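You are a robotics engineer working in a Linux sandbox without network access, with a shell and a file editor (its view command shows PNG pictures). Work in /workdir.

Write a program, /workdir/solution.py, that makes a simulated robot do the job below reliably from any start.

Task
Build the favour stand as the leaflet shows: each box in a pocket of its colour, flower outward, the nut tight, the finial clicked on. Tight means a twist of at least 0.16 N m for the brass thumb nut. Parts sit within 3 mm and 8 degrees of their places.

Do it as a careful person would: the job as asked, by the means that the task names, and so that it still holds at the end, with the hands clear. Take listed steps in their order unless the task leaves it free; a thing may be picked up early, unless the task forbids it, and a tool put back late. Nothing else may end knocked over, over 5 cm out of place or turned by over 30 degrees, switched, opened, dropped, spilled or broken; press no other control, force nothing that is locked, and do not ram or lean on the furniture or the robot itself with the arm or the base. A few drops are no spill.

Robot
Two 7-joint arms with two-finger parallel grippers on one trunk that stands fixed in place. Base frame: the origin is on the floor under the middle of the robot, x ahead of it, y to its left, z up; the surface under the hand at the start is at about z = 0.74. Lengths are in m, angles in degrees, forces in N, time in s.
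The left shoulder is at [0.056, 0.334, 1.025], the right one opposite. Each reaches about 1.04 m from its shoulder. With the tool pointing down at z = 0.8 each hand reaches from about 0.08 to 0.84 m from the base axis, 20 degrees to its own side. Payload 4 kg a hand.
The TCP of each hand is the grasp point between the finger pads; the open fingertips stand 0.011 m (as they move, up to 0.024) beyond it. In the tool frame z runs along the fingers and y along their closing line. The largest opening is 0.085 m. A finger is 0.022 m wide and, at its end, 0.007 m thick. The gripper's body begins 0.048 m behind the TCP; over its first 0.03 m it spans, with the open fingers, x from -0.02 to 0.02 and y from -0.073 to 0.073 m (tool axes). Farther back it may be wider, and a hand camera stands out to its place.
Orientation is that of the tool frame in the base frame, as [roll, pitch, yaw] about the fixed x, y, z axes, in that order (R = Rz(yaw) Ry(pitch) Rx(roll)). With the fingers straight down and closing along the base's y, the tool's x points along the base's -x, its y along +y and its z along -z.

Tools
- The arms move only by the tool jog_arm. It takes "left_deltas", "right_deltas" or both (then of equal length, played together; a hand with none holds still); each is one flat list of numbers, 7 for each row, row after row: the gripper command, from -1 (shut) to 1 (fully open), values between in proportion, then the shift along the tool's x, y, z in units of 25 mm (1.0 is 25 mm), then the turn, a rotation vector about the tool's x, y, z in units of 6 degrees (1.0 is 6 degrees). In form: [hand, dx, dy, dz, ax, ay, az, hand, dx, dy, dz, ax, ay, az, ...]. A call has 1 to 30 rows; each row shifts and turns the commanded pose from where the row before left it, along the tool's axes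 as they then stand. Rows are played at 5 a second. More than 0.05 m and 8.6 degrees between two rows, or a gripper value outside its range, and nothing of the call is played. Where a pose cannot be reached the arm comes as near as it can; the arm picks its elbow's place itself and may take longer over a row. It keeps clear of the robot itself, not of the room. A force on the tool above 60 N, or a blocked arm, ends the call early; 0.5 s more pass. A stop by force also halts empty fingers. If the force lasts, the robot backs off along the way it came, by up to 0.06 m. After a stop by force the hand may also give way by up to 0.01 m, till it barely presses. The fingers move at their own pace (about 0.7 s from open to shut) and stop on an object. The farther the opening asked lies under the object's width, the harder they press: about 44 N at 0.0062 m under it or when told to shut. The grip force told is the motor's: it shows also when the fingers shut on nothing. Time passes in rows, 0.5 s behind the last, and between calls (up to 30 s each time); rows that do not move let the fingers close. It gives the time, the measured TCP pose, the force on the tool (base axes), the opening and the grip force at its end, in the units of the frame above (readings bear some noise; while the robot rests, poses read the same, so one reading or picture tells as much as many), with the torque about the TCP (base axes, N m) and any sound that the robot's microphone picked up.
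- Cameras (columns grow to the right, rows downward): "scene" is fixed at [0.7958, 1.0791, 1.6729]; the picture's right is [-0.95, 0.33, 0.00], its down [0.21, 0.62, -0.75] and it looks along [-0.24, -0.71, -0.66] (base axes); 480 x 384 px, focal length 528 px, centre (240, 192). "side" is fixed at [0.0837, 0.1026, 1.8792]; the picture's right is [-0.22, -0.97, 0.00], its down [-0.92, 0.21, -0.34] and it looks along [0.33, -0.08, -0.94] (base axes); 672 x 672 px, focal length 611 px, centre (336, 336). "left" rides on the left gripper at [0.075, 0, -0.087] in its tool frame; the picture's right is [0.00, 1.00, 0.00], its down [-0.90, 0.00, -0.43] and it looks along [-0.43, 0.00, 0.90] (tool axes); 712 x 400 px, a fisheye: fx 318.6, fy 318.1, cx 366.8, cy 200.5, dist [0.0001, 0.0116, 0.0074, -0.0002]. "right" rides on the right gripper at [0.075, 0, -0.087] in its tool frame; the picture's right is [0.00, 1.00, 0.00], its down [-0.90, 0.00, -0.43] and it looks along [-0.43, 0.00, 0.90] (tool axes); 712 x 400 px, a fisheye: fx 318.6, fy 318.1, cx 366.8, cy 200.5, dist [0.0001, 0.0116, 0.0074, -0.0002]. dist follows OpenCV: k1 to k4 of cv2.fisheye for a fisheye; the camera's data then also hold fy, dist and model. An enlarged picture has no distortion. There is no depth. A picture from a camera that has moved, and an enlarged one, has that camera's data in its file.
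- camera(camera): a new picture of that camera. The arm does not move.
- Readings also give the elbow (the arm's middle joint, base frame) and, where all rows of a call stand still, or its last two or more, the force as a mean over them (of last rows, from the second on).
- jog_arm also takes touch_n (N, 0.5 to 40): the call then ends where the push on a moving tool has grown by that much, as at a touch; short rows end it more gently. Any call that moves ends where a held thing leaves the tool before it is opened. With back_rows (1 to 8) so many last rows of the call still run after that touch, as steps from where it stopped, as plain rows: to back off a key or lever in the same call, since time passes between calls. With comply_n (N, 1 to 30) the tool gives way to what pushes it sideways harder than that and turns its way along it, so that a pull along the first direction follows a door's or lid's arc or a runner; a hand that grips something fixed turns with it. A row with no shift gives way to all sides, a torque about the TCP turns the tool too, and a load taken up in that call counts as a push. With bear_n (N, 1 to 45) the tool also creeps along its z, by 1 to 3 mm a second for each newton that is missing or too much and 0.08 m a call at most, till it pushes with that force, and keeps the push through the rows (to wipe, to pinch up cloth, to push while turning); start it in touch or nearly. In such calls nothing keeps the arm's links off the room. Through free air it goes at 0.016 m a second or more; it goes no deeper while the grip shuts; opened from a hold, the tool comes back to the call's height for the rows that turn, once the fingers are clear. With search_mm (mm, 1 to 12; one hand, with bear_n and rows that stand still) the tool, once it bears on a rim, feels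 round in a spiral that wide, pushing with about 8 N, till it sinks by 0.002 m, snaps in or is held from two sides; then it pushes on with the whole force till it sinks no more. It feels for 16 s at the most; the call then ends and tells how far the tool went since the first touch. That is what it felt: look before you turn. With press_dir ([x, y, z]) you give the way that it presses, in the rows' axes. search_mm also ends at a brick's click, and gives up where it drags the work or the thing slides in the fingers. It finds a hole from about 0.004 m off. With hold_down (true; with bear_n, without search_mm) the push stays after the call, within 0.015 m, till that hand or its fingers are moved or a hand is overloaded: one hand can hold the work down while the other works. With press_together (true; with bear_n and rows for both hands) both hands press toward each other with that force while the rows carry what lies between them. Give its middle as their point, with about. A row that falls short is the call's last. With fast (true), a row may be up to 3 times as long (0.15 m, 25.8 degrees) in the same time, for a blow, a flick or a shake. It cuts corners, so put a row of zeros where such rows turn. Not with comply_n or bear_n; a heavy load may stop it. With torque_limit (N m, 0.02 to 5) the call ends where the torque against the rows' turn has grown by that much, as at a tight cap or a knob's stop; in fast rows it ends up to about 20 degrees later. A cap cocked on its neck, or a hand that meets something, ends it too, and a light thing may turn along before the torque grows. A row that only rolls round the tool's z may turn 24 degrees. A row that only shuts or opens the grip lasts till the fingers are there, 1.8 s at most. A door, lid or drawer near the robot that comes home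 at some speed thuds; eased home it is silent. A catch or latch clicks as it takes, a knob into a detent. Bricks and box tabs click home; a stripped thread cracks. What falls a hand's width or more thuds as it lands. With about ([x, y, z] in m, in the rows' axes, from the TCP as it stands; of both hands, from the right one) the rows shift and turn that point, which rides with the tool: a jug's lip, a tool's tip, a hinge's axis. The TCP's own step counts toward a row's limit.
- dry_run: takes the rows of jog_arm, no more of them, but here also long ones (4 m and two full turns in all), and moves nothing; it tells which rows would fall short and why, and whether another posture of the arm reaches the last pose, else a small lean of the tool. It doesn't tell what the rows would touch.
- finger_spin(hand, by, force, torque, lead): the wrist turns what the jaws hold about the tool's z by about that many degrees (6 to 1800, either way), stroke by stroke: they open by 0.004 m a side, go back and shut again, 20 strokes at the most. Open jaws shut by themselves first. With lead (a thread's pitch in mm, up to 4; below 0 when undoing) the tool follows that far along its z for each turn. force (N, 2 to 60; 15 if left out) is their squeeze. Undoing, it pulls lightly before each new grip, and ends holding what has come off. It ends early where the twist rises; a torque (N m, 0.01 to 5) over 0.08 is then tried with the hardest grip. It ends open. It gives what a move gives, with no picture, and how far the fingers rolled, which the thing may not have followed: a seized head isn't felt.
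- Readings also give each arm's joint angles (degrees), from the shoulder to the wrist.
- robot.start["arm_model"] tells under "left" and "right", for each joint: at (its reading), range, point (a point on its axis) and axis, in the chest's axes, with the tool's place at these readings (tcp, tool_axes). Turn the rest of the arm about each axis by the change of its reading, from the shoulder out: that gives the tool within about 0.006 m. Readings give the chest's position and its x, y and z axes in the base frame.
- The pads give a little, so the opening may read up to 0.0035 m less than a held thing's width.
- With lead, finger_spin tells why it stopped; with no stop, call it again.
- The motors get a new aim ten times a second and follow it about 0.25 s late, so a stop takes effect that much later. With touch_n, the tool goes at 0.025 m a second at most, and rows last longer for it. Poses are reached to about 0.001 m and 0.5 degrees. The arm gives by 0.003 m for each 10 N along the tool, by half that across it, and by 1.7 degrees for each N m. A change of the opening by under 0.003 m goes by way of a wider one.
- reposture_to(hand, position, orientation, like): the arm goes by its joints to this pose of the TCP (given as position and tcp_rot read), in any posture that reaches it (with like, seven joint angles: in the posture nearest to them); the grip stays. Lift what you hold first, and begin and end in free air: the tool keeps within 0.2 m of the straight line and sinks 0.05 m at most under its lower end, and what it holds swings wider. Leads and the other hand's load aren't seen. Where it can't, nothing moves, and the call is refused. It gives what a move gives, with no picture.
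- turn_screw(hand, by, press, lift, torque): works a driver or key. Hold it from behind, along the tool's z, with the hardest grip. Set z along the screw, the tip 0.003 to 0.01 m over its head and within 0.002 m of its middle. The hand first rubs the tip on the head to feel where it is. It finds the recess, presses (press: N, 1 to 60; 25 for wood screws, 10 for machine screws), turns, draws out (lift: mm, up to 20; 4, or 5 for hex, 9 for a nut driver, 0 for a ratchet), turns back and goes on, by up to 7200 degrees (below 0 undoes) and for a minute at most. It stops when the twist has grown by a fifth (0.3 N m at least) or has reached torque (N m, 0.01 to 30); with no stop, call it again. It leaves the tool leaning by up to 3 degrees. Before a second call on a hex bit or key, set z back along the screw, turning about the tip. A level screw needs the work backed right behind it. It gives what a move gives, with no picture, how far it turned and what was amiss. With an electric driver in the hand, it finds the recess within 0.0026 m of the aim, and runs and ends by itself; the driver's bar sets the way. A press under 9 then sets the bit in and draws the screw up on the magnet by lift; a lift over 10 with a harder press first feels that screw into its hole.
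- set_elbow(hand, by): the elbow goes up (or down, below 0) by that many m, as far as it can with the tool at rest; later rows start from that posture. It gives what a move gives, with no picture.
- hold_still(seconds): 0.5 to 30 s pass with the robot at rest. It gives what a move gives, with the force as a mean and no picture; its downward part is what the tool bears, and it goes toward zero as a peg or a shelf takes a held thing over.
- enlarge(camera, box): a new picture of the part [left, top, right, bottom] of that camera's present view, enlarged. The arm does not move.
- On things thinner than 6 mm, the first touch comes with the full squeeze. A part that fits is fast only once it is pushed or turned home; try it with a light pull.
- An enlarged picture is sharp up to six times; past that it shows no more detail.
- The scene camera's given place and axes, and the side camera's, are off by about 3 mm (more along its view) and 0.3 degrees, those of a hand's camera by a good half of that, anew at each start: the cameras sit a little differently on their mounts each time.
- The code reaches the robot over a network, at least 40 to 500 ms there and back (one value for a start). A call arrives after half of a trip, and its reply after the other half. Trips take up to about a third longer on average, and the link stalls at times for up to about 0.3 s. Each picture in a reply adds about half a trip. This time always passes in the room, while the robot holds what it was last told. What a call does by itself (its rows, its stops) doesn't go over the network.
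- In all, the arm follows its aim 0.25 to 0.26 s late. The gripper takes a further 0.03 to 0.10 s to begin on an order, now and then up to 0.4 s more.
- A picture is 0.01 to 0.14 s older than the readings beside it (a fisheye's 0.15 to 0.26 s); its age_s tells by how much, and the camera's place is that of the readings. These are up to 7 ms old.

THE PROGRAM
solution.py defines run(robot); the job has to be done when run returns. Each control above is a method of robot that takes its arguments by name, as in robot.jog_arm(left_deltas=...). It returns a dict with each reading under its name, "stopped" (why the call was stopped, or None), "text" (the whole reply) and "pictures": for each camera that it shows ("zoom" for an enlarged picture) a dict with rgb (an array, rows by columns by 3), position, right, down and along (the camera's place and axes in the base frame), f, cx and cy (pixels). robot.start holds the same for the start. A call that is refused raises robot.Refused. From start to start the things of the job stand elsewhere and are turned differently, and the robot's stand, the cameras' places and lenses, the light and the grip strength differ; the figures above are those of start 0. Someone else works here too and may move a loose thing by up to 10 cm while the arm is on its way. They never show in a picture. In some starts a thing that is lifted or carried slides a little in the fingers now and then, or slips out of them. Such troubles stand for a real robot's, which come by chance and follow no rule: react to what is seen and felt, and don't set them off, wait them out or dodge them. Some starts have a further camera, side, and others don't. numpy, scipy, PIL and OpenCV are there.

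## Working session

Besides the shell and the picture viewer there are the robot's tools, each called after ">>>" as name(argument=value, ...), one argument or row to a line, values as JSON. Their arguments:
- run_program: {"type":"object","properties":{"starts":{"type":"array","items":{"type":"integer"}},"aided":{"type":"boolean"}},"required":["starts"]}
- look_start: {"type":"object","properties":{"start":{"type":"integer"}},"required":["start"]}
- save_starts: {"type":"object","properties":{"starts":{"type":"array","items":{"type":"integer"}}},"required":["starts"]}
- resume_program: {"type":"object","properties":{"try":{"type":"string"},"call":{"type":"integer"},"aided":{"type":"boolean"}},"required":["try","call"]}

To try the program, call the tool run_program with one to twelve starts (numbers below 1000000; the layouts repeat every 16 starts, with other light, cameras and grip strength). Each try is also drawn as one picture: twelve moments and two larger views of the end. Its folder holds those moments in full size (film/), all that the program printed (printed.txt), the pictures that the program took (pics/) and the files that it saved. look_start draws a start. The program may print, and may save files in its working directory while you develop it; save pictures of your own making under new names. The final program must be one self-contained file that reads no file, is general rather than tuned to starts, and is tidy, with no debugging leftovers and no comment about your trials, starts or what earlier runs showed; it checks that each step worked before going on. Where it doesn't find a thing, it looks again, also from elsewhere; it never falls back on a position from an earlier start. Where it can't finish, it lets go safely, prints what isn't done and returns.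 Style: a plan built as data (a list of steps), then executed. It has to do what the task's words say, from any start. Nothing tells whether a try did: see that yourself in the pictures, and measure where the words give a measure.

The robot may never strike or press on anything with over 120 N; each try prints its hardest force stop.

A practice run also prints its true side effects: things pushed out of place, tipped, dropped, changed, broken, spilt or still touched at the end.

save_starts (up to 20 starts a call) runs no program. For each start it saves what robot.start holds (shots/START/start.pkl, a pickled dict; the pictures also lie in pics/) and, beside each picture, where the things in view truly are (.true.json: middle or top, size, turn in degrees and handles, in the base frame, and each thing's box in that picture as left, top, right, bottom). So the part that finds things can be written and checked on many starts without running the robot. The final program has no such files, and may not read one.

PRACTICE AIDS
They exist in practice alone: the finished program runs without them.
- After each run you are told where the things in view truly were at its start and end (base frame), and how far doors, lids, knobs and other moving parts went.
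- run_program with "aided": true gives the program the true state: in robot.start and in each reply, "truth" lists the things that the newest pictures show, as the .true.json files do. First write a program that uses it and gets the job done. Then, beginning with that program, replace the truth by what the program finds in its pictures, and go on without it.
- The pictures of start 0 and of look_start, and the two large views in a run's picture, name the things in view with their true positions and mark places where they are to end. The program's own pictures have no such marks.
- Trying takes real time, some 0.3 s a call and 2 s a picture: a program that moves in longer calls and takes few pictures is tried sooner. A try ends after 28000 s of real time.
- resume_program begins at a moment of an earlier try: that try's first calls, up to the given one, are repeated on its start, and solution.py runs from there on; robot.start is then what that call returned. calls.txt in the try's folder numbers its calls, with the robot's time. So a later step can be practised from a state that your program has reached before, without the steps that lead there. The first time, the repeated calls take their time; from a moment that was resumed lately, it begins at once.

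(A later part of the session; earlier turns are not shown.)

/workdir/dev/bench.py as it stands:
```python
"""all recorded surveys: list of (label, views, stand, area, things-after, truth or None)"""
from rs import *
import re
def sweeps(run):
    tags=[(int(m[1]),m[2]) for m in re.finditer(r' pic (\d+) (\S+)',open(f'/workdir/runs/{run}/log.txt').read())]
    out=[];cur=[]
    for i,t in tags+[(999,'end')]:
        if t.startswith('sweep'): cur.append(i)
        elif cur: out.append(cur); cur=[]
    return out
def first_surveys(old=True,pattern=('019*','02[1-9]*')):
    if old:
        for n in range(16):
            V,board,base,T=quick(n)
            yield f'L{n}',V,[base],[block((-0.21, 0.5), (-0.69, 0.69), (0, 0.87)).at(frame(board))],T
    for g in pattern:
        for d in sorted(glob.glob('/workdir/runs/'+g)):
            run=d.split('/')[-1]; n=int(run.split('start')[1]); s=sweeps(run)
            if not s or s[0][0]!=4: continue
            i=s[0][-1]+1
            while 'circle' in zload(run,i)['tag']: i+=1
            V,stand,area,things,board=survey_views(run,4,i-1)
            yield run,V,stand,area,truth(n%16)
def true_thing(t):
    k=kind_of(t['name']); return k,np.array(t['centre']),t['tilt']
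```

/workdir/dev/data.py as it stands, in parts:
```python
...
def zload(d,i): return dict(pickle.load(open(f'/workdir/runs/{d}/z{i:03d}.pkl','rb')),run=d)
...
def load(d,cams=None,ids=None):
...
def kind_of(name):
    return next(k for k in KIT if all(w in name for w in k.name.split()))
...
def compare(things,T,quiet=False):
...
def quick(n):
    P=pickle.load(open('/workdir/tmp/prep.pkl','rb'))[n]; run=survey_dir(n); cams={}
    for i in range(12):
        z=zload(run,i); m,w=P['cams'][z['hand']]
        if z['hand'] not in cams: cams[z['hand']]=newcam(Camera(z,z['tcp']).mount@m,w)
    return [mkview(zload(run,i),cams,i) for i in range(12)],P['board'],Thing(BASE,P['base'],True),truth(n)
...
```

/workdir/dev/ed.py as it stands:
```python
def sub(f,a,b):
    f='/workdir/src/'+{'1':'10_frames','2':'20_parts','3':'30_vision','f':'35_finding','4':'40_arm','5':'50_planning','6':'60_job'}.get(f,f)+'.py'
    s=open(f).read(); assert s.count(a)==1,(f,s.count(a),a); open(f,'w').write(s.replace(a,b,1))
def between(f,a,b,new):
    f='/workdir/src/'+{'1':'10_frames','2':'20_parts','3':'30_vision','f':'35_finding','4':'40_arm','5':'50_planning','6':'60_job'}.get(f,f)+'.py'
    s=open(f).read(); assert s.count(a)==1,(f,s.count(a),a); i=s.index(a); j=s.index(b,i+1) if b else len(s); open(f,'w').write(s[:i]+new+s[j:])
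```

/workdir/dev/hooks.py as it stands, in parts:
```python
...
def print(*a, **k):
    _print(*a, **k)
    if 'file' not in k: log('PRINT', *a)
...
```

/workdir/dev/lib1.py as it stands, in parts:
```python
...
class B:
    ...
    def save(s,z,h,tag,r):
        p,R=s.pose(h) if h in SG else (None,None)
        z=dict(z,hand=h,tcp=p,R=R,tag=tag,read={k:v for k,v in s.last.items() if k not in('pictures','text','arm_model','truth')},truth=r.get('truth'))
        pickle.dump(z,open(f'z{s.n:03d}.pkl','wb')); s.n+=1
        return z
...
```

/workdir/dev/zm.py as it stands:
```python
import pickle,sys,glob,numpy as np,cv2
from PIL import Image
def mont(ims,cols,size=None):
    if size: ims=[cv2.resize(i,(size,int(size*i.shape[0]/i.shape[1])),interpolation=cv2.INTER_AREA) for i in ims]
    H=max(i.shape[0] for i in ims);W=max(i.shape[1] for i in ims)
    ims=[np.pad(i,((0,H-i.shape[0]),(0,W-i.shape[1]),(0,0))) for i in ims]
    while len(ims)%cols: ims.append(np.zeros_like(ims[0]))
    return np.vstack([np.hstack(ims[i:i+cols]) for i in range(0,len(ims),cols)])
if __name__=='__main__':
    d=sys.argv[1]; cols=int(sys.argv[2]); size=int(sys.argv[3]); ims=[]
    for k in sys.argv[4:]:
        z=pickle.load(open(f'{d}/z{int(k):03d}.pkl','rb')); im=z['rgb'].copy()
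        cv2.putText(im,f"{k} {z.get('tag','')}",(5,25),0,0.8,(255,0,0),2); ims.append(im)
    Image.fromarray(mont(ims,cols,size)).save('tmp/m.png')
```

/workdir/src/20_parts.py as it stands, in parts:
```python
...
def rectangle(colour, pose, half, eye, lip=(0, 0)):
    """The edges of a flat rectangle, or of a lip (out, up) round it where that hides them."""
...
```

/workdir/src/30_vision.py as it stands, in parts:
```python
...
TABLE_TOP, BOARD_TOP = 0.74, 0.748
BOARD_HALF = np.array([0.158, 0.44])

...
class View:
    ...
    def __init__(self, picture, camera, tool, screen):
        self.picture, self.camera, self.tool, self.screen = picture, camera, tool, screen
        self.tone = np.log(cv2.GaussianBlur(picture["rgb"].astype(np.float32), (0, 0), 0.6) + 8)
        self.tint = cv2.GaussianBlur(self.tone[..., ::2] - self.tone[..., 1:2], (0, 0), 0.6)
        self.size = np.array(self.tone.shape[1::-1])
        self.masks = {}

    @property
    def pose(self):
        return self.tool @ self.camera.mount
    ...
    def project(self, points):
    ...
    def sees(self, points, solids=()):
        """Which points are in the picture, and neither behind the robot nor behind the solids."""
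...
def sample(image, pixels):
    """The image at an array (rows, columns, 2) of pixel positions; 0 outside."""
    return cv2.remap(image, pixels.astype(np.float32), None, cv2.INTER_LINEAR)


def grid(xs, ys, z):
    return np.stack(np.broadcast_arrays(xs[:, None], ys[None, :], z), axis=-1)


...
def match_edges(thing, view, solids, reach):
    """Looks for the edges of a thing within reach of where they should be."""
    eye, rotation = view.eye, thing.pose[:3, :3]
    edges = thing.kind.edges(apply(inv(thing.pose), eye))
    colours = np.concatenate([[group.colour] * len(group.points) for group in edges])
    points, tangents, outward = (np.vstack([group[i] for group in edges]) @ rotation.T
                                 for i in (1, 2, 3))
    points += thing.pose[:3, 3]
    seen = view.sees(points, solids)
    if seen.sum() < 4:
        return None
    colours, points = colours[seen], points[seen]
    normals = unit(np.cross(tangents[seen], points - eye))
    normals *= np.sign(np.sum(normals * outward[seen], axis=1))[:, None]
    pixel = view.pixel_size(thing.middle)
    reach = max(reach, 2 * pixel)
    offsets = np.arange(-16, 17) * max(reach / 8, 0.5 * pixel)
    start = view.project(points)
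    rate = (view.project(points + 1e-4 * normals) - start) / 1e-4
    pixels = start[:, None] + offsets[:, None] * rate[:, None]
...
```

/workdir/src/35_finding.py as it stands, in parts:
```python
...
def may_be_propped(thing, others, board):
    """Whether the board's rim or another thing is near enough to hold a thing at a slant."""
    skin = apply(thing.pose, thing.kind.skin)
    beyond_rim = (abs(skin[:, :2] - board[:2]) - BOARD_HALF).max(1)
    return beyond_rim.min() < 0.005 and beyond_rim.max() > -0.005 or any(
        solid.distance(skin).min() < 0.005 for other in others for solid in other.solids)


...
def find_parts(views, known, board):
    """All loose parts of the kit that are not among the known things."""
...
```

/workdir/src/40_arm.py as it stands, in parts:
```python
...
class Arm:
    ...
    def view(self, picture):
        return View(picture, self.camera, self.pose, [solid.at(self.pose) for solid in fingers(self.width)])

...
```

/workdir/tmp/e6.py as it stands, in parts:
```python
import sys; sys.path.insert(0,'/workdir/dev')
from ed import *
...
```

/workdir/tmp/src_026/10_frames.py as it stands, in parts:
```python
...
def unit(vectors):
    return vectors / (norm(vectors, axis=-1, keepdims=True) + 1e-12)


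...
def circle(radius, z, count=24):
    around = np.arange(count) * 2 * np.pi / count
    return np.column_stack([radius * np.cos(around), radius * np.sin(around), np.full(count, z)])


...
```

```bash
cd /workdir; sed -i 's/^    area=\[block.*$/    area=board/' dev/rs.py; sed -i 's/yield f.L{n}.,V,\[base\],\[block.*,T$/yield f"L{n}",V,[base],board,T/' dev/bench.py; cat > dev/sb.py <<'EOF'
"""survey benchmark"""
from bench import *
pats=sys.argv[1:] or ['old','019*','02[1-9]*','03*']
for label,V,stand,board,T in first_surveys('old' in pats,[p for p in pats if p!='old']):
    t0=time.time(); th=find_parts(V,stand,board)
    print(label,len(th),f'{time.time()-t0:.0f}s',compare(stand+th,T),flush=True)
EOF
(dev/py dev/sb.py old > tmp/sb1.txt 2>&1 &) ; dev/py dev/sb.py '02[1-9]*' > tmp/sb2.txt 2>&1; sleep 20; cut -c1-330 tmp/sb1.txt tmp/sb2.txt
```

```text
L0 17 24s ['nut [ 0.5473 -0.4297  0.7551] t0', 'finial [ 0.4625 -0.5251  0.7554] t0']
L1 17 31s ['pink box[ 0.219 -0.122] e[-1.2  0.4 -0.4] dyaw3 tilt16/12', 'nut [ 0.5161 -0.4762  0.7551] t0', 'finial [ 0.2388 -0.2994  0.7632] t0']
L2 17 32s ['nut [ 0.2575 -0.3299  0.7473] t0', 'finial [ 0.3004 -0.2582  0.7636] t0']
L3 17 30s ['pink box[0.347 0.397] e[-0.2  0.6 -0.3] dyaw0 tilt12/17', 'nut [ 0.4097 -0.2444  0.7552] t0', 'finial [ 0.3055 -0.0856  0.7554] t0']
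L4 17 21s ['nut [ 0.5064 -0.4399  0.7552] t0', 'finial [ 0.6132 -0.0609  0.7555] t0']
L5 17 24s ['nut [ 0.4678 -0.4947  0.7471] t0', 'finial [ 0.3859 -0.0644  0.7634] t0']
L6 17 24s ['blue box[0.446 0.502] e[-0.4 -2.5  3.8] dyaw0 tilt0/10', 'nut [ 0.495  -0.4314  0.7472] t0', 'finial [ 0.5533 -0.3969  0.7635] t0']
L7 17 24s ['nut [ 0.5074 -0.4641  0.7552] t0', 'finial [ 0.3267 -0.4007  0.7634] t0']
L8 17 24s ['nut [ 0.3479 -0.2916  0.7473] t0', 'finial [ 0.3885 -0.1386  0.7633] t0']
L9 17 25s ['mint box[0.239 0.454] e[ 0.3 -2.4  3.9] dyaw-2 tilt0/12', 'pink box[ 0.215 -0.149] e[-1.3  0.7  1.5] dyaw-4 tilt6/10', 'pink box[ 0.206 -0.227] e[-2.5 -0.5 -0.1] dyaw0 tilt0/0', 'nut [ 0.3806 -0.2843  0.7551] t0', 'finial [0.2222 0.0613 0.7554] t0']
L10 17 29s ['nut [ 0.2909 -0.3065  0.7552] t0', 'finial [0.4835 0.0507 0.7634] t0']
L11 17 28s ['nut [ 0.3931 -0.2635  0.755 ] t0', 'finial [ 0.3483 -0.2031  0.7632] t0']
L12 17 18s ['pink box[0.217 0.244] e[-2.   1.5 -4.9] dyaw0 tilt16/11', 'nut [ 0.469  -0.4489  0.755 ] t0', 'finial [ 0.2798 -0.3057  0.7631] t0']
L13 17 16s ['nut [ 0.7247 -0.3384  0.7471] t0', 'finial [ 0.4218 -0.2663  0.7635] t0']
L14 17 14s ['nut [ 0.2741 -0.5473  0.7478] t23', 'finial [ 0.635  -0.1429  0.7557] t0']
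021_start32 17 24s ['nut [ 0.5476 -0.43    0.755 ] t0', 'finial [ 0.4629 -0.5253  0.7551] t0']
021_start41 17 22s ['nut [ 0.3813 -0.2837  0.7551] t0', 'finial [0.2229 0.0616 0.755 ] t5']
021_start42 17 29s ['short collar[ 0.302 -0.564] e[ 0.9  0.3 -0.9] dyaw0 tilt23/19', 'nut [ 0.2915 -0.3055  0.7551] t0', 'finial [0.4841 0.0522 0.7635] t0']
021_start43 15 68s ['MISS upper tier [ 0.56  -0.43   0.761]', 'MISS pink box [ 0.525 -0.619  0.768]', 'nut [ 0.392  -0.2642  0.755 ] t0', 'finial [ 0.3467 -0.2037  0.7633] t0']
021_start44 17 18s ['nut [ 0.4682 -0.4493  0.7549] t0', 'finial [ 0.2786 -0.306   0.7631] t0']
021_start45 17 22s ['nut [ 0.7242 -0.3374  0.747 ] t0', 'finial [ 0.421  -0.2659  0.7632] t0']
021_start46 17 16s ['nut [ 0.2743 -0.5449  0.7501] t23', 'finial [ 0.6347 -0.1433  0.7554] t0']
021_start47 17 19s ['nut [ 0.5588 -0.4601  0.7471] t0', 'finial [ 0.2441 -0.1474  0.7633] t0']
026_start46 17 18s ['nut [ 0.2742 -0.5452  0.7505] t23', 'finial [ 0.6347 -0.1431  0.7555] t0']
026_start49 17 18s ['nut [ 0.5166 -0.4761  0.755 ] t0', 'finial [ 0.2392 -0.2997  0.7632] t0']
026_start51 17 13s ['nut [ 0.4103 -0.2438  0.7551] t0', 'finial [ 0.3053 -0.084   0.7553] t0']
027_start49 17 13s ['nut [ 0.5162 -0.4762  0.755 ] t0', 'finial [ 0.239  -0.3     0.7632] t0']
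027_start50 17 13s ['nut [ 0.2557 -0.3292  0.747 ] t0', 'finial [ 0.2998 -0.2577  0.7634] t0']
027_start54 17 13s ['nut [ 0.4947 -0.4309  0.7471] t0', 'finial [ 0.5534 -0.3961  0.7633] t0']
027_start56 17 13s ['nut [ 0.3479 -0.2908  0.7471] t0', 'finial [ 0.389  -0.1388  0.7632] t0']
027_start58 17 17s ['short collar[ 0.302 -0.564] e[-0.   0.7 -1. ] dyaw0 tilt24/19', 'mint box[0.262 0.159] e[-1.1  3.2 -1.4] dyaw-2 tilt18/14', 'nut [ 0.2917 -0.3055  0.7551] t0', 'finial [0.4841 0.0521 0.7633] t0']
027_start62 17 17s ['nut [ 0.2737 -0.5451  0.7499] t28', 'finial [ 0.6349 -0.1428  0.7553] t0']
```

```bash
cd /workdir; cat > tmp/p1.py <<'EOF'
from bench import *
for label,V,stand,board,T in first_surveys(True,['02[1-9]*']):
    out=[]
    for t in T:
        k=kind_of(t['name'])
        if 3<t['tilt']<60:
            c=np.array(t['centre']); out.append(round(float((abs(c[:2]-board[:2])-BOARD_HALF).max()*1e3)))
    print(label,board.round(3),out)
EOF
dev/py tmp/p1.py; cat tmp/sb1.txt | tail -1
```

```text
L0 [ 0.492 -0.012  0.   ] [8, 28, 31, 22]
L1 [ 0.392 -0.064  0.   ] [10, 17, 10, 12, 16, 10, 15]
L2 [0.444 0.04  0.   ] [19, 22, 11]
L3 [ 0.492 -0.06   0.   ] [17]
L4 [ 0.392 -0.056  0.   ] [12, 11]
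L5 [0.544 0.036 0.   ] [11, 15, 19, 19, 24]
L6 [0.592 0.04  0.   ] [22, 15, 11, 19, 20]
L7 [ 0.444 -0.056  0.   ] [19, 19]
L8 [ 0.544 -0.108  0.   ] [11, 10, 25]
L9 [ 0.396 -0.008  0.   ] [19, 22, 16, 23]
L10 [ 0.44  -0.108  0.   ] [16, 19, 6, 15, 20, 8, 15]
L11 [ 0.492 -0.16   0.   ] [15, 21, 19]
L12 [ 0.396 -0.06   0.   ] [8, 21, 27, 15]
L13 [0.492 0.088 0.   ] [14, 13]
L14 [ 0.44  -0.112  0.   ] [16, 15, 9, 30, 22, 23]
L15 [0.396 0.04  0.   ] [18, 26]
021_start32 [ 0.492 -0.012  0.   ] [8, 28, 31, 22]
021_start41 [ 0.396 -0.012  0.   ] [23, 26, 16, 23]
021_start42 [ 0.444 -0.108  0.   ] [16, 15, 10, 15, 24, 12, 19]
021_start43 [ 0.496 -0.164  0.   ] [19, 25, 15]
021_start44 [ 0.396 -0.06   0.   ] [8, 21, 27, 15]
021_start45 [0.492 0.092 0.   ] [14, 13]
021_start46 [ 0.444 -0.108  0.   ] [12, 11, 13, 26, 26, 27]
021_start47 [0.392 0.044 0.   ] [14, 30]
026_start46 [ 0.444 -0.108  0.   ] [12, 11, 13, 26, 26, 27]
026_start49 [ 0.396 -0.06   0.   ] [6, 21, 14, 8, 20, 14, 19]
026_start51 [ 0.496 -0.064  0.   ] [21]
027_start49 [ 0.396 -0.06   0.   ] [6, 21, 14, 8, 20, 14, 19]
027_start50 [0.444 0.04  0.   ] [19, 22, 11]
027_start54 [0.592 0.04  0.   ] [22, 15, 11, 19, 20]
027_start56 [ 0.544 -0.112  0.   ] [11, 10, 21]
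027_start58 [ 0.444 -0.112  0.   ] [12, 15, 10, 19, 24, 12, 19]
027_start62 [ 0.44  -0.112  0.   ] [16, 15, 9, 30, 22, 23]
L15 17 20s ['nut [ 0.5591 -0.4601  0.747 ] t0', 'finial [ 0.2439 -0.1484  0.7632] t0']
```

```bash
cd /workdir; cat > tmp/p2.py <<'EOF'
from bench import *
from PIL import Image
ims=[]
for label,V,stand,board,T in first_surveys(False,['027_start54','027_start49']):
    xs,ys=board[0]+np.arange(-0.22,0.22,0.001),board[1]+np.arange(-0.52,0.52,0.001)
    P=grid(xs,ys,BOARD_TOP); tot=0;w=0
    for v in V:
        px=v.project(P); c=sample(v.clear,px)/norm(P-v.eye,axis=2)**6
        tot=tot+sample(v.picture['rgb'].astype(np.float32),px)*c[...,None]; w=w+c
    im=(tot/(w[...,None]+1e-9)).astype(np.uint8)
    cv2.rectangle(im,(80,62),(960,378),(255,0,0),1)
    for t in T:
        if 3<t['tilt']<60: cv2.circle(im,(int((t['centre'][1]-ys[0])*1e3),int((t['centre'][0]-xs[0])*1e3)),3,(0,0,0),-1)
    ims.append(im)
Image.fromarray(cv2.resize(np.vstack(ims),None,fx=1.5,fy=1.5)).save('/workdir/tmp/m.png')
EOF
dev/py tmp/p2.py
```

```text
(no output)
```

View /workdir/tmp/m.png

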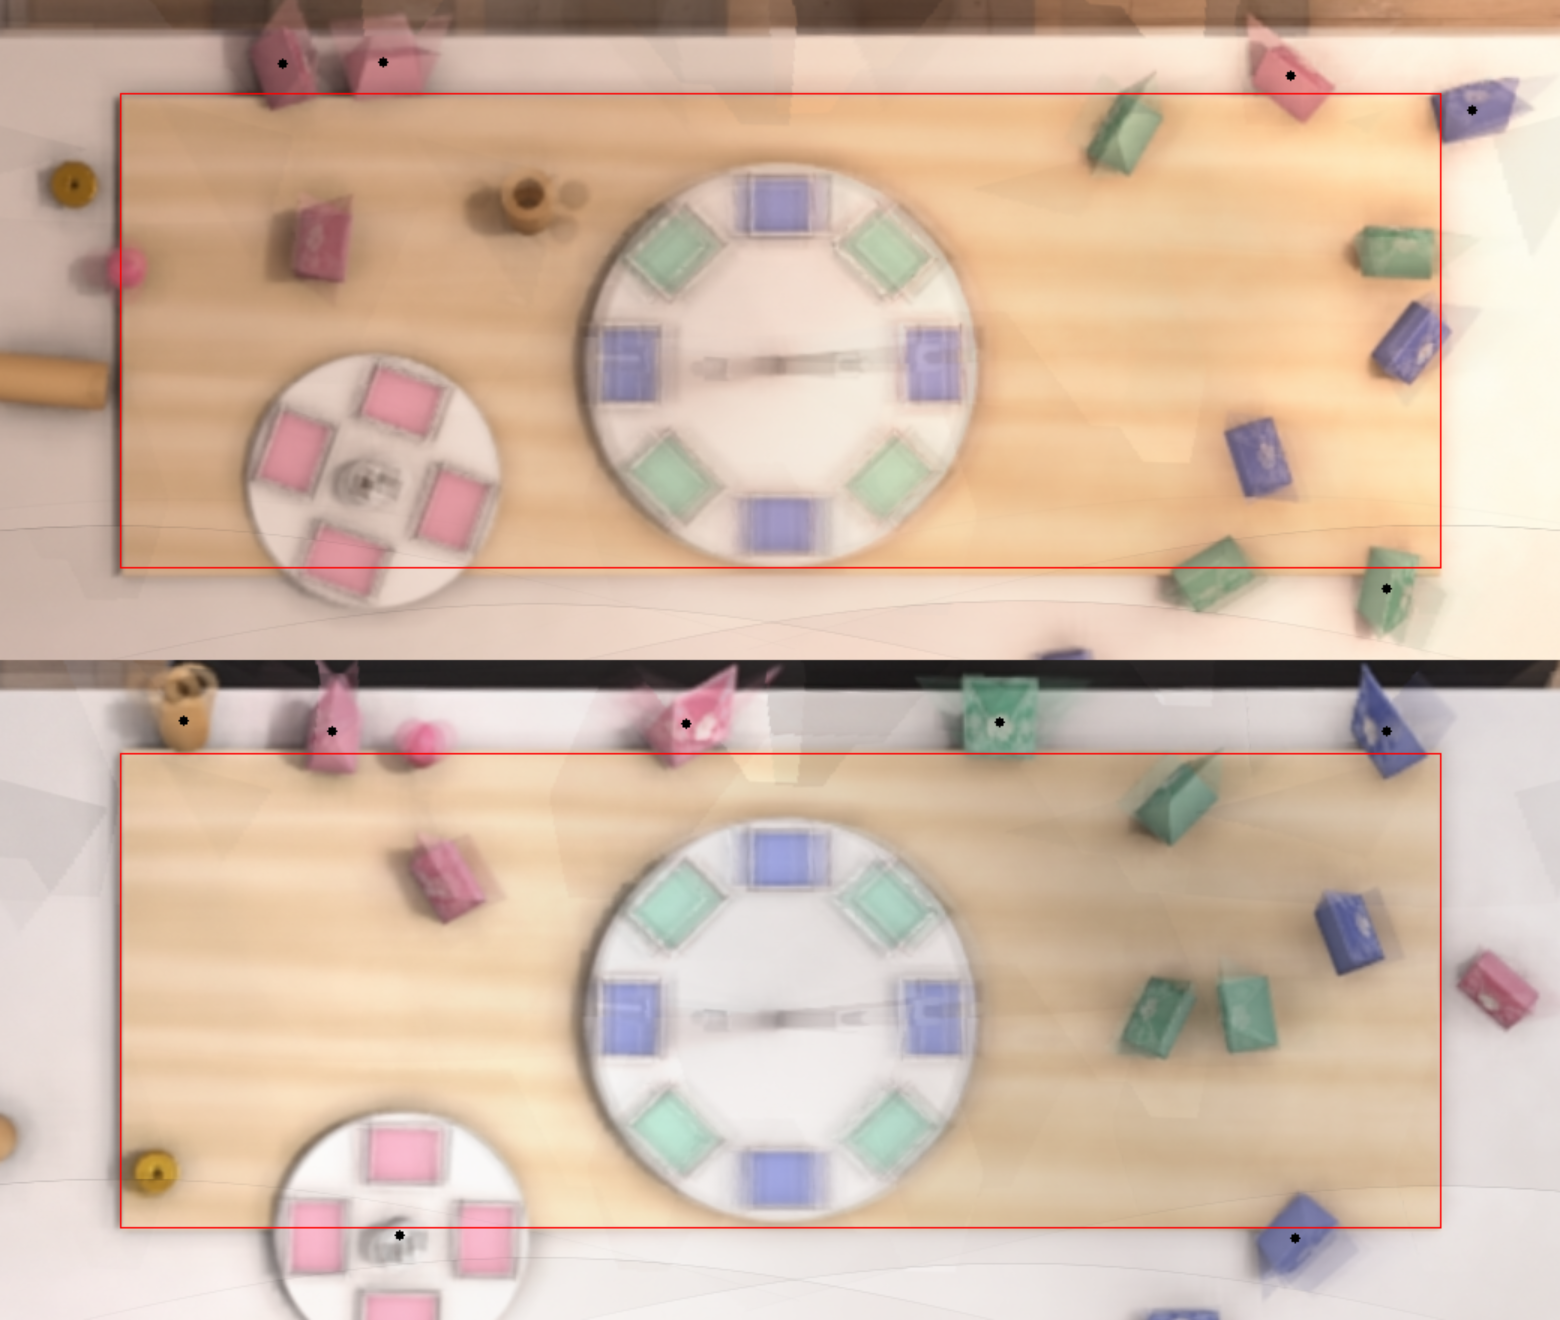

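```bash
cd /workdir; cat > tmp/e7.py <<'EOF'
import sys; sys.path.insert(0,'/workdir/dev')
from ed import *
sub('f','beyond_rim.min() < 0.005 and beyond_rim.max() > -0.005','beyond_rim.min() < 0.011 and beyond_rim.max() > -0.005')
sub('3','[0.158, 0.44]','[0.16, 0.44]')
EOF
dev/py tmp/e7.py; cat > tmp/p3.py <<'EOF'
from bench import *
for n in (6,9):
    V,board,base,T=quick(n); th=find_parts(V,[base],board); print(n,compare([base]+th,T))
EOF
dev/py tmp/p3.py; dev/py dev/zm.py runs/021_start43 4 500 0 1 4 5 6 7 8 9 10 11 12 13; cat runs/021_start43/printed.txt | tail; cat > tmp/p4.py <<'EOF'
from bench import *
for d in sorted(glob.glob('/workdir/runs/01[2-9]_start*')+glob.glob('/workdir/runs/02*')):
    run=d.split('/')[-1]
    if not os.path.exists(d+'/z011.pkl'): continue
    o={'left':[],'right':[]}
    for i in range(2,12):
        z=zload(run,i); im=z['rgb'][30:250,150:560]; o[z['hand']].append([(im.min(2)>248).mean(),np.median(im[...,1])])
    print(run[4:],{h[0]:np.mean(v,0).round(2).tolist() for h,v in o.items() if v},end='; ')
EOF
dev/py tmp/p4.py
```

```text
6 ['blue box[0.446 0.502] e[-0.4 -2.5  3.8] dyaw0 tilt0/10', 'nut [ 0.495  -0.4314  0.7472] t0', 'finial [ 0.5533 -0.3969  0.7635] t0']
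9 ['mint box[0.239 0.454] e[ 0.3 -2.4  3.9] dyaw-2 tilt0/12', 'pink box[ 0.215 -0.149] e[-1.3  0.7  1.5] dyaw-4 tilt6/10', 'pink box[ 0.206 -0.227] e[-2.5 -0.5 -0.1] dyaw0 tilt0/0', 'nut [ 0.3806 -0.2843  0.7551] t0', 'finial [0.2222 0.0613 0.7554] t0']
Looking again: the stand is not where it was.
Looking again: the blue box has left the fingers.
Looking again: the right arm has no free way.
Looking again: the right arm has no free way.
Looking again: the right arm has no free way.
Looking again: the right arm has no free way.
Looking again: the right arm has no free way.
While clearing up: the right arm has no free way.
Not done: four blue boxes in the blue pockets; four mint boxes in the mint pockets; the long pillar on the rod; the upper tier on the rod; the short collar on the rod; the nut on the stud; the nut tight; four pink boxes in the pink pockets; the finial clicked on; a last look, and the hands clear.
start0 {'l': [0.0, 208.2], 'r': [0.0, 187.6]}; start2 {'l': [0.02, 210.6], 'r': [0.0, 172.4]}; start1 {'l': [0.08, 217.2], 'r': [0.01, 175.8]}; start10 {'l': [0.0, 193.6], 'r': [0.0, 169.2]}; start11 {'l': [0.06, 227.8], 'r': [0.01, 186.4]}; start12 {'l': [0.05, 217.8], 'r': [0.03, 186.6]}; start13 {'l': [0.0, 181.0], 'r': [0.0, 175.2]}; start3 {'l': [0.08, 221.2], 'r': [0.01, 191.8]}; start4 {'l': [0.0, 184.8], 'r': [0.0, 171.2]}; start5 {'l': [0.0, 203.0], 'r': [0.0, 179.2]}; start6 {'l': [0.0, 201.8], 'r': [0.01, 194.2]}; start7 {'l': [0.0, 182.8], 'r': [0.0, 165.6]}; start8 {'l': [0.0, 193.6], 'r': [0.0, 159.6]}; start9 {'l': [0.22, 231.2], 'r': [0.08, 197.8]}; start14 {'l': [0.0, 212.2], 'r': [0.01, 183.4]}; start15 {'l': [0.31, 244.4], 'r': [0.01, 199.2]}; start0 {'l': [0.04, 208.43], 'r': [0.0, 182.33]}; start1 {'l': [0.06, 210.71], 'r': [0.01, 171.67]};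 start3 {'l': [0.13, 222.0], 'r': [0.01, 189.33]}; start34 {'l': [0.0, 201.57], 'r': [0.0, 163.33]}; start36 {'l': [0.19, 225.86], 'r': [0.04, 188.33]}; start37 {'l': [0.14, 237.57], 'r': [0.01, 198.67]}; start38 {'l': [0.12, 216.86], 'r': [0.0, 171.0]}; start39 {'l': [0.0, 189.57], 'r': [0.01, 184.0]}; start40 {'l': [0.0, 181.29], 'r': [0.01, 198.67]}; start32 {'l': [0.03, 207.57], 'r': [0.01, 191.67]}; start41 {'l': [0.06, 224.14], 'r': [0.0, 189.33]}; start42 {'l': [0.21, 221.71], 'r': [0.01, 185.67]}; start43 {'l': [0.0, 210.14], 'r': [0.91, 255.0]}; start44 {'l': [0.04, 206.71], 'r': [0.01, 177.0]}; start45 {'l': [0.0, 199.57], 'r': [0.0, 170.0]}; start46 {'l': [0.03, 198.14], 'r': [0.0, 164.0]}; start47 {'l': [0.0, 190.0], 'r': [0.0, 171.0]}; start46 {'l': [0.03, 198.14], 'r': [0.0, 164.0]}; start49 {'l': [0.05, 205.0], 'r': [0.08, 220.0]}; start51 {'l': [0.0, 216.64], 'r': [0.0, 169.0]}; start49 {'l': [0.05, 204.71], 'r': [0.08, 220.0]}; start50 {'l': [0.07, 212.71], 'r': [0.0, 210.33]}; start54 {'l': [0.0, 213.86], 'r': [0.0, 167.67]}; start56 {'l': [0.22, 224.43], 'r': [0.0, 180.33]}; start58 {'l': [0.29, 241.29], 'r': [0.03, 193.67]}; start62 {'l': [0.14, 216.29], 'r': [0.0, 174.33]}; 
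```

View /workdir/tmp/m.png

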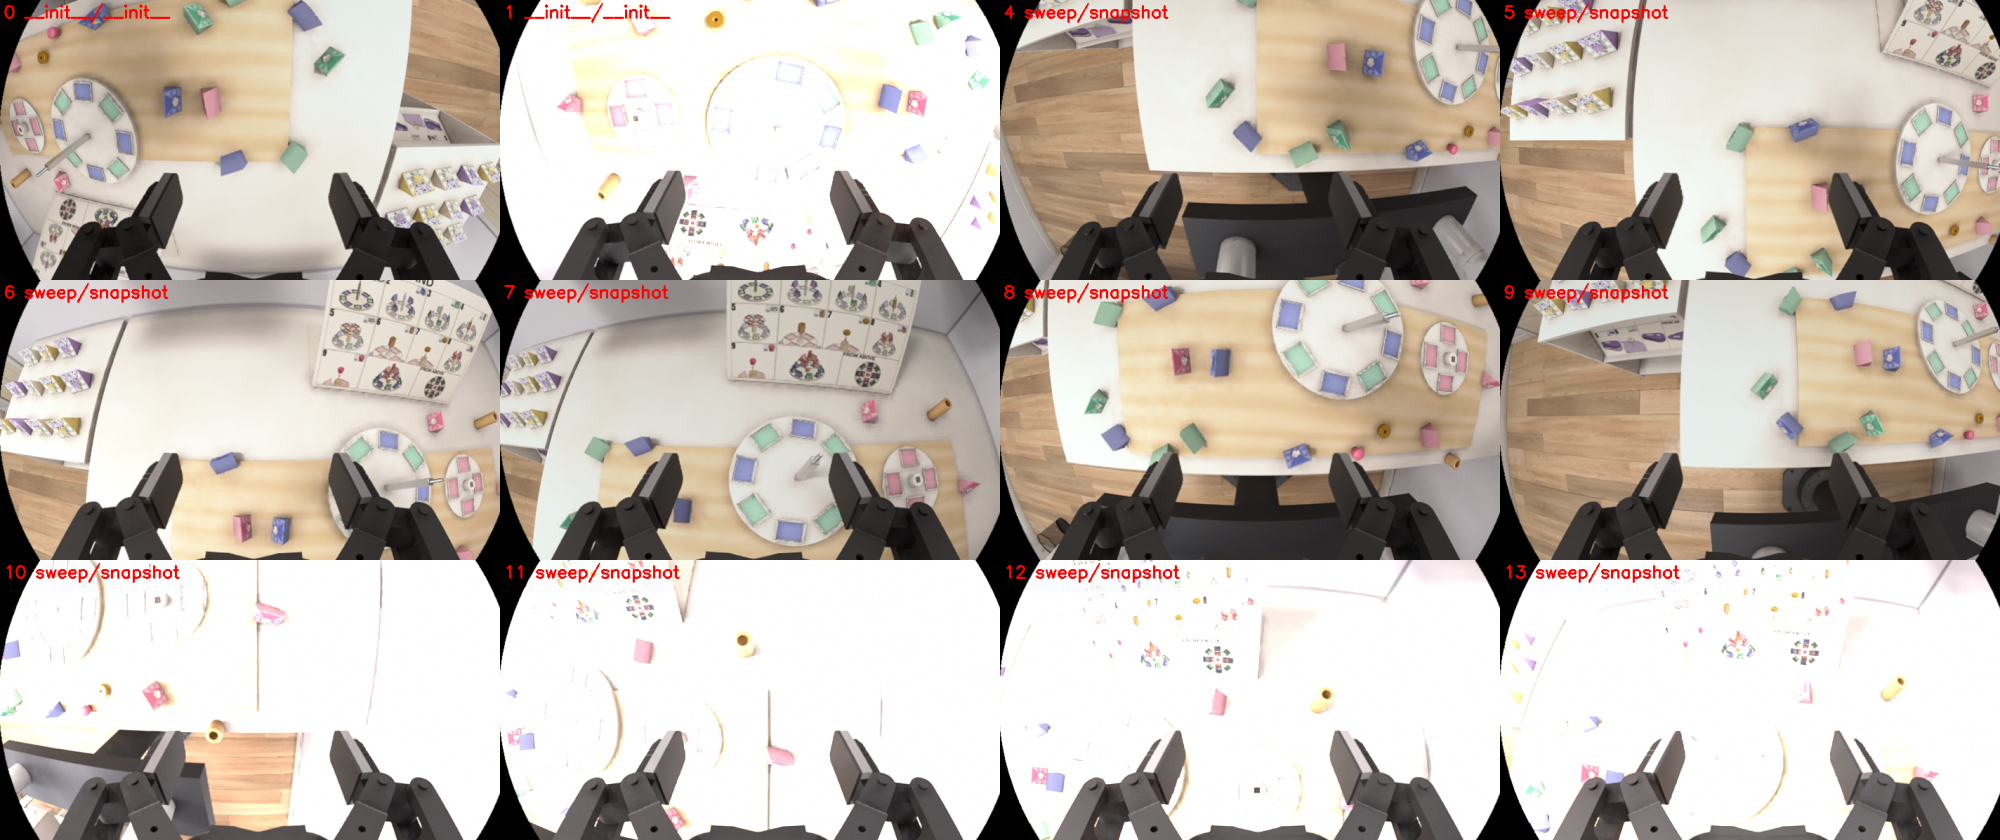

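```bash
cd /workdir; cat > tmp/p5.py <<'EOF'
import glob,pickle,numpy as np
R=[]
for f in sorted(glob.glob('/workdir/shots/*/start.pkl')):
    s=pickle.load(open(f,'rb'))
    for h in ('left','right'):
        im=s['pictures'][h]['rgb'][30:250,150:560]; R.append(((im.min(2)>248).mean(),np.median(im[...,1]),f.split('/')[-2],h))
print(len(R)); print([(round(a,2),int(b),c,d[0]) for a,b,c,d in sorted(R,reverse=True)[:25]])
print([(round(a,2),int(b),c,d[0]) for a,b,c,d in sorted(R,key=lambda r:r[1])[:12]])
EOF
dev/py tmp/p5.py
```

```text
224
[(np.float64(0.43), 254, '1042', 'l'), (np.float64(0.37), 235, '1005', 'l'), (np.float64(0.35), 228, '1034', 'r'), (np.float64(0.33), 246, '1059', 'l'), (np.float64(0.31), 227, '9', 'l'), (np.float64(0.27), 243, '1053', 'l'), (np.float64(0.26), 233, '2', 'l'), (np.float64(0.26), 229, '11', 'l'), (np.float64(0.24), 207, '1074', 'l'), (np.float64(0.24), 237, '1078', 'l'), (np.float64(0.22), 231, '1047', 'l'), (np.float64(0.21), 210, '1030', 'l'), (np.float64(0.2), 233, '1014', 'l'), (np.float64(0.18), 220, '1062', 'l'), (np.float64(0.18), 227, '1021', 'l'), (np.float64(0.17), 223, '1025', 'l'), (np.float64(0.16), 230, '16', 'l'), (np.float64(0.16), 219, '1004', 'l'), (np.float64(0.15), 239, '1048', 'r'), (np.float64(0.15), 216, '1072', 'l'), (np.float64(0.14), 228, '1033', 'l'), (np.float64(0.14), 216, '1039', 'l'), (np.float64(0.14), 227, '15', 'l'), (np.float64(0.14), 222, '1073', 'l'), (np.float64(0.11), 231, '1069', 'l')]
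[(np.float64(0.0), 125, '1077', 'r'), (np.float64(0.0), 132, '1021', 'r'), (np.float64(0.0), 137, '1045', 'r'), (np.float64(0.0), 142, '1016', 'r'), (np.float64(0.0), 142, '1056', 'l'), (np.float64(0.0), 144, '6', 'r'), (np.float64(0.0), 146, '1019', 'r'), (np.float64(0.0), 148, '1052', 'r'), (np.float64(0.0), 149, '1037', 'r'), (np.float64(0.0), 149, '1070', 'r'), (np.float64(0.0), 151, '1024', 'r'), (np.float64(0.0), 151, '1058', 'r')]
```

```bash
cd /workdir; cat > tmp/e8.py <<'EOF'
import sys; sys.path.insert(0,'/workdir/dev')
from ed import *
sub('3','''        self.size = np.array(self.tone.shape[1::-1])
''','''        self.size = np.array(self.tone.shape[1::-1])
        # In a picture that is mostly washed out, white tells nothing.
        white = (picture["rgb"].min(2) > 248).astype(np.float32)
        self.washed_out = white if white.mean() > 0.45 else None
''')
sub('3','''    seen = view.sees(points, solids)
    if seen.sum() < 4:''','''    seen = view.sees(points, solids)
    if view.washed_out is not None:
        seen &= sample(view.washed_out, view.project(points - 0.003 * unit(outward))[None])[0] < 0.5
    if seen.sum() < 4:''')
EOF
dev/py tmp/e8.py; dev/py dev/sb.py 021_start43; cat > tmp/p6.py <<'EOF'
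from bench import *
for d in sorted(glob.glob('/workdir/runs/027*')+glob.glob('/workdir/runs/021_start4[23]')):
    run=d.split('/')[-1]; w=[]
    for f in sorted(glob.glob(d+'/z*.pkl')):
        z=pickle.load(open(f,'rb')); w.append(((z['rgb'].min(2)>248).mean().round(2),z['hand'][0],int(f[-7:-4]),z['tag'].split('/')[-1][:5]))
    print(run,[(float(a),*b) for a,*b in sorted(w,reverse=True)[:5]], 'right min',min(a for a,h,*_ in w if h=='r'))
EOF
dev/py tmp/p6.py
```

```text
021_start43 16 25s ['MISS pink box [ 0.525 -0.619  0.768]', 'nut [ 0.392  -0.2642  0.755 ] t0', 'finial [ 0.3467 -0.2038  0.7633] t0']
021_start42 [(0.28, 'l', 9, 'snaps'), (0.28, 'l', 5, 'snaps'), (0.27, 'l', 98, 'snaps'), (0.2, 'l', 108, 'snaps'), (0.2, 'l', 101, 'snaps')] right min 0.0
021_start43 [(0.91, 'r', 18, 'snaps'), (0.87, 'r', 17, 'snaps'), (0.79, 'r', 11, 'snaps'), (0.78, 'r', 43, 'snaps'), (0.78, 'r', 31, 'snaps')] right min 0.4
027_start49 [(0.34, 'r', 16, 'snaps'), (0.33, 'r', 58, 'confi'), (0.33, 'r', 47, 'seat_'), (0.32, 'r', 17, 'snaps'), (0.31, 'r', 18, 'snaps')] right min 0.0
027_start50 [(0.15, 'l', 26, 'exami'), (0.14, 'l', 90, 'snaps'), (0.14, 'l', 47, 'exami'), (0.12, 'r', 116, 'confi'), (0.11, 'r', 114, 'seat_')] right min 0.0
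027_start54 [(0.01, 'r', 18, 'snaps'), (0.01, 'r', 1, '__ini'), (0.0, 'r', 119, 'snaps'), (0.0, 'r', 118, 'snaps'), (0.0, 'r', 117, 'snaps')] right min 0.0
027_start56 [(0.34, 'l', 47, 'exami'), (0.28, 'l', 5, 'snaps'), (0.23, 'l', 6, 'snaps'), (0.18, 'l', 35, 'snaps'), (0.16, 'l', 40, 'snaps')] right min 0.0
027_start58 [(0.27, 'l', 107, 'snaps'), (0.27, 'l', 106, 'snaps'), (0.27, 'l', 34, 'exami'), (0.27, 'l', 30, 'exami'), (0.26, 'l', 105, 'snaps')] right min 0.0
027_start62 [(0.2, 'l', 3, 'first'), (0.18, 'l', 5, 'snaps'), (0.12, 'l', 103, 'snaps'), (0.12, 'l', 102, 'snaps'), (0.12, 'l', 34, 'exami')] right min 0.0
```

```bash
cd /workdir; wc -l src/*; cat dev/build.sh; ls runs | tail -8; grep -n "washed_out" src/*
```

```text
  127 src/10_frames.py
  272 src/20_parts.py
  261 src/30_vision.py
  304 src/35_finding.py
  255 src/40_arm.py
  133 src/50_planning.py
  673 src/60_job.py
 2025 total
#!/bin/bash
# build.sh [dev [extra.py]]
cd /workdir; cat src/[0-9]*.py > solution.py
if [ "$1" = dev ]; then cat dev/hooks.py >> solution.py; [ -n "$2" ] && cat $2 >> solution.py; fi
python -c "import ast;ast.parse(open('solution.py').read())" && wc -l solution.py
026_start49
026_start51
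027_start49
027_start50
027_start54
027_start56
027_start58
027_start62
src/30_vision.py:38:        self.washed_out = white if white.mean() > 0.45 else None
src/30_vision.py:149:    if view.washed_out is not None:
src/30_vision.py:150:        seen &= sample(view.washed_out, view.project(points - 0.003 * unit(outward))[None])[0] < 0.5
```

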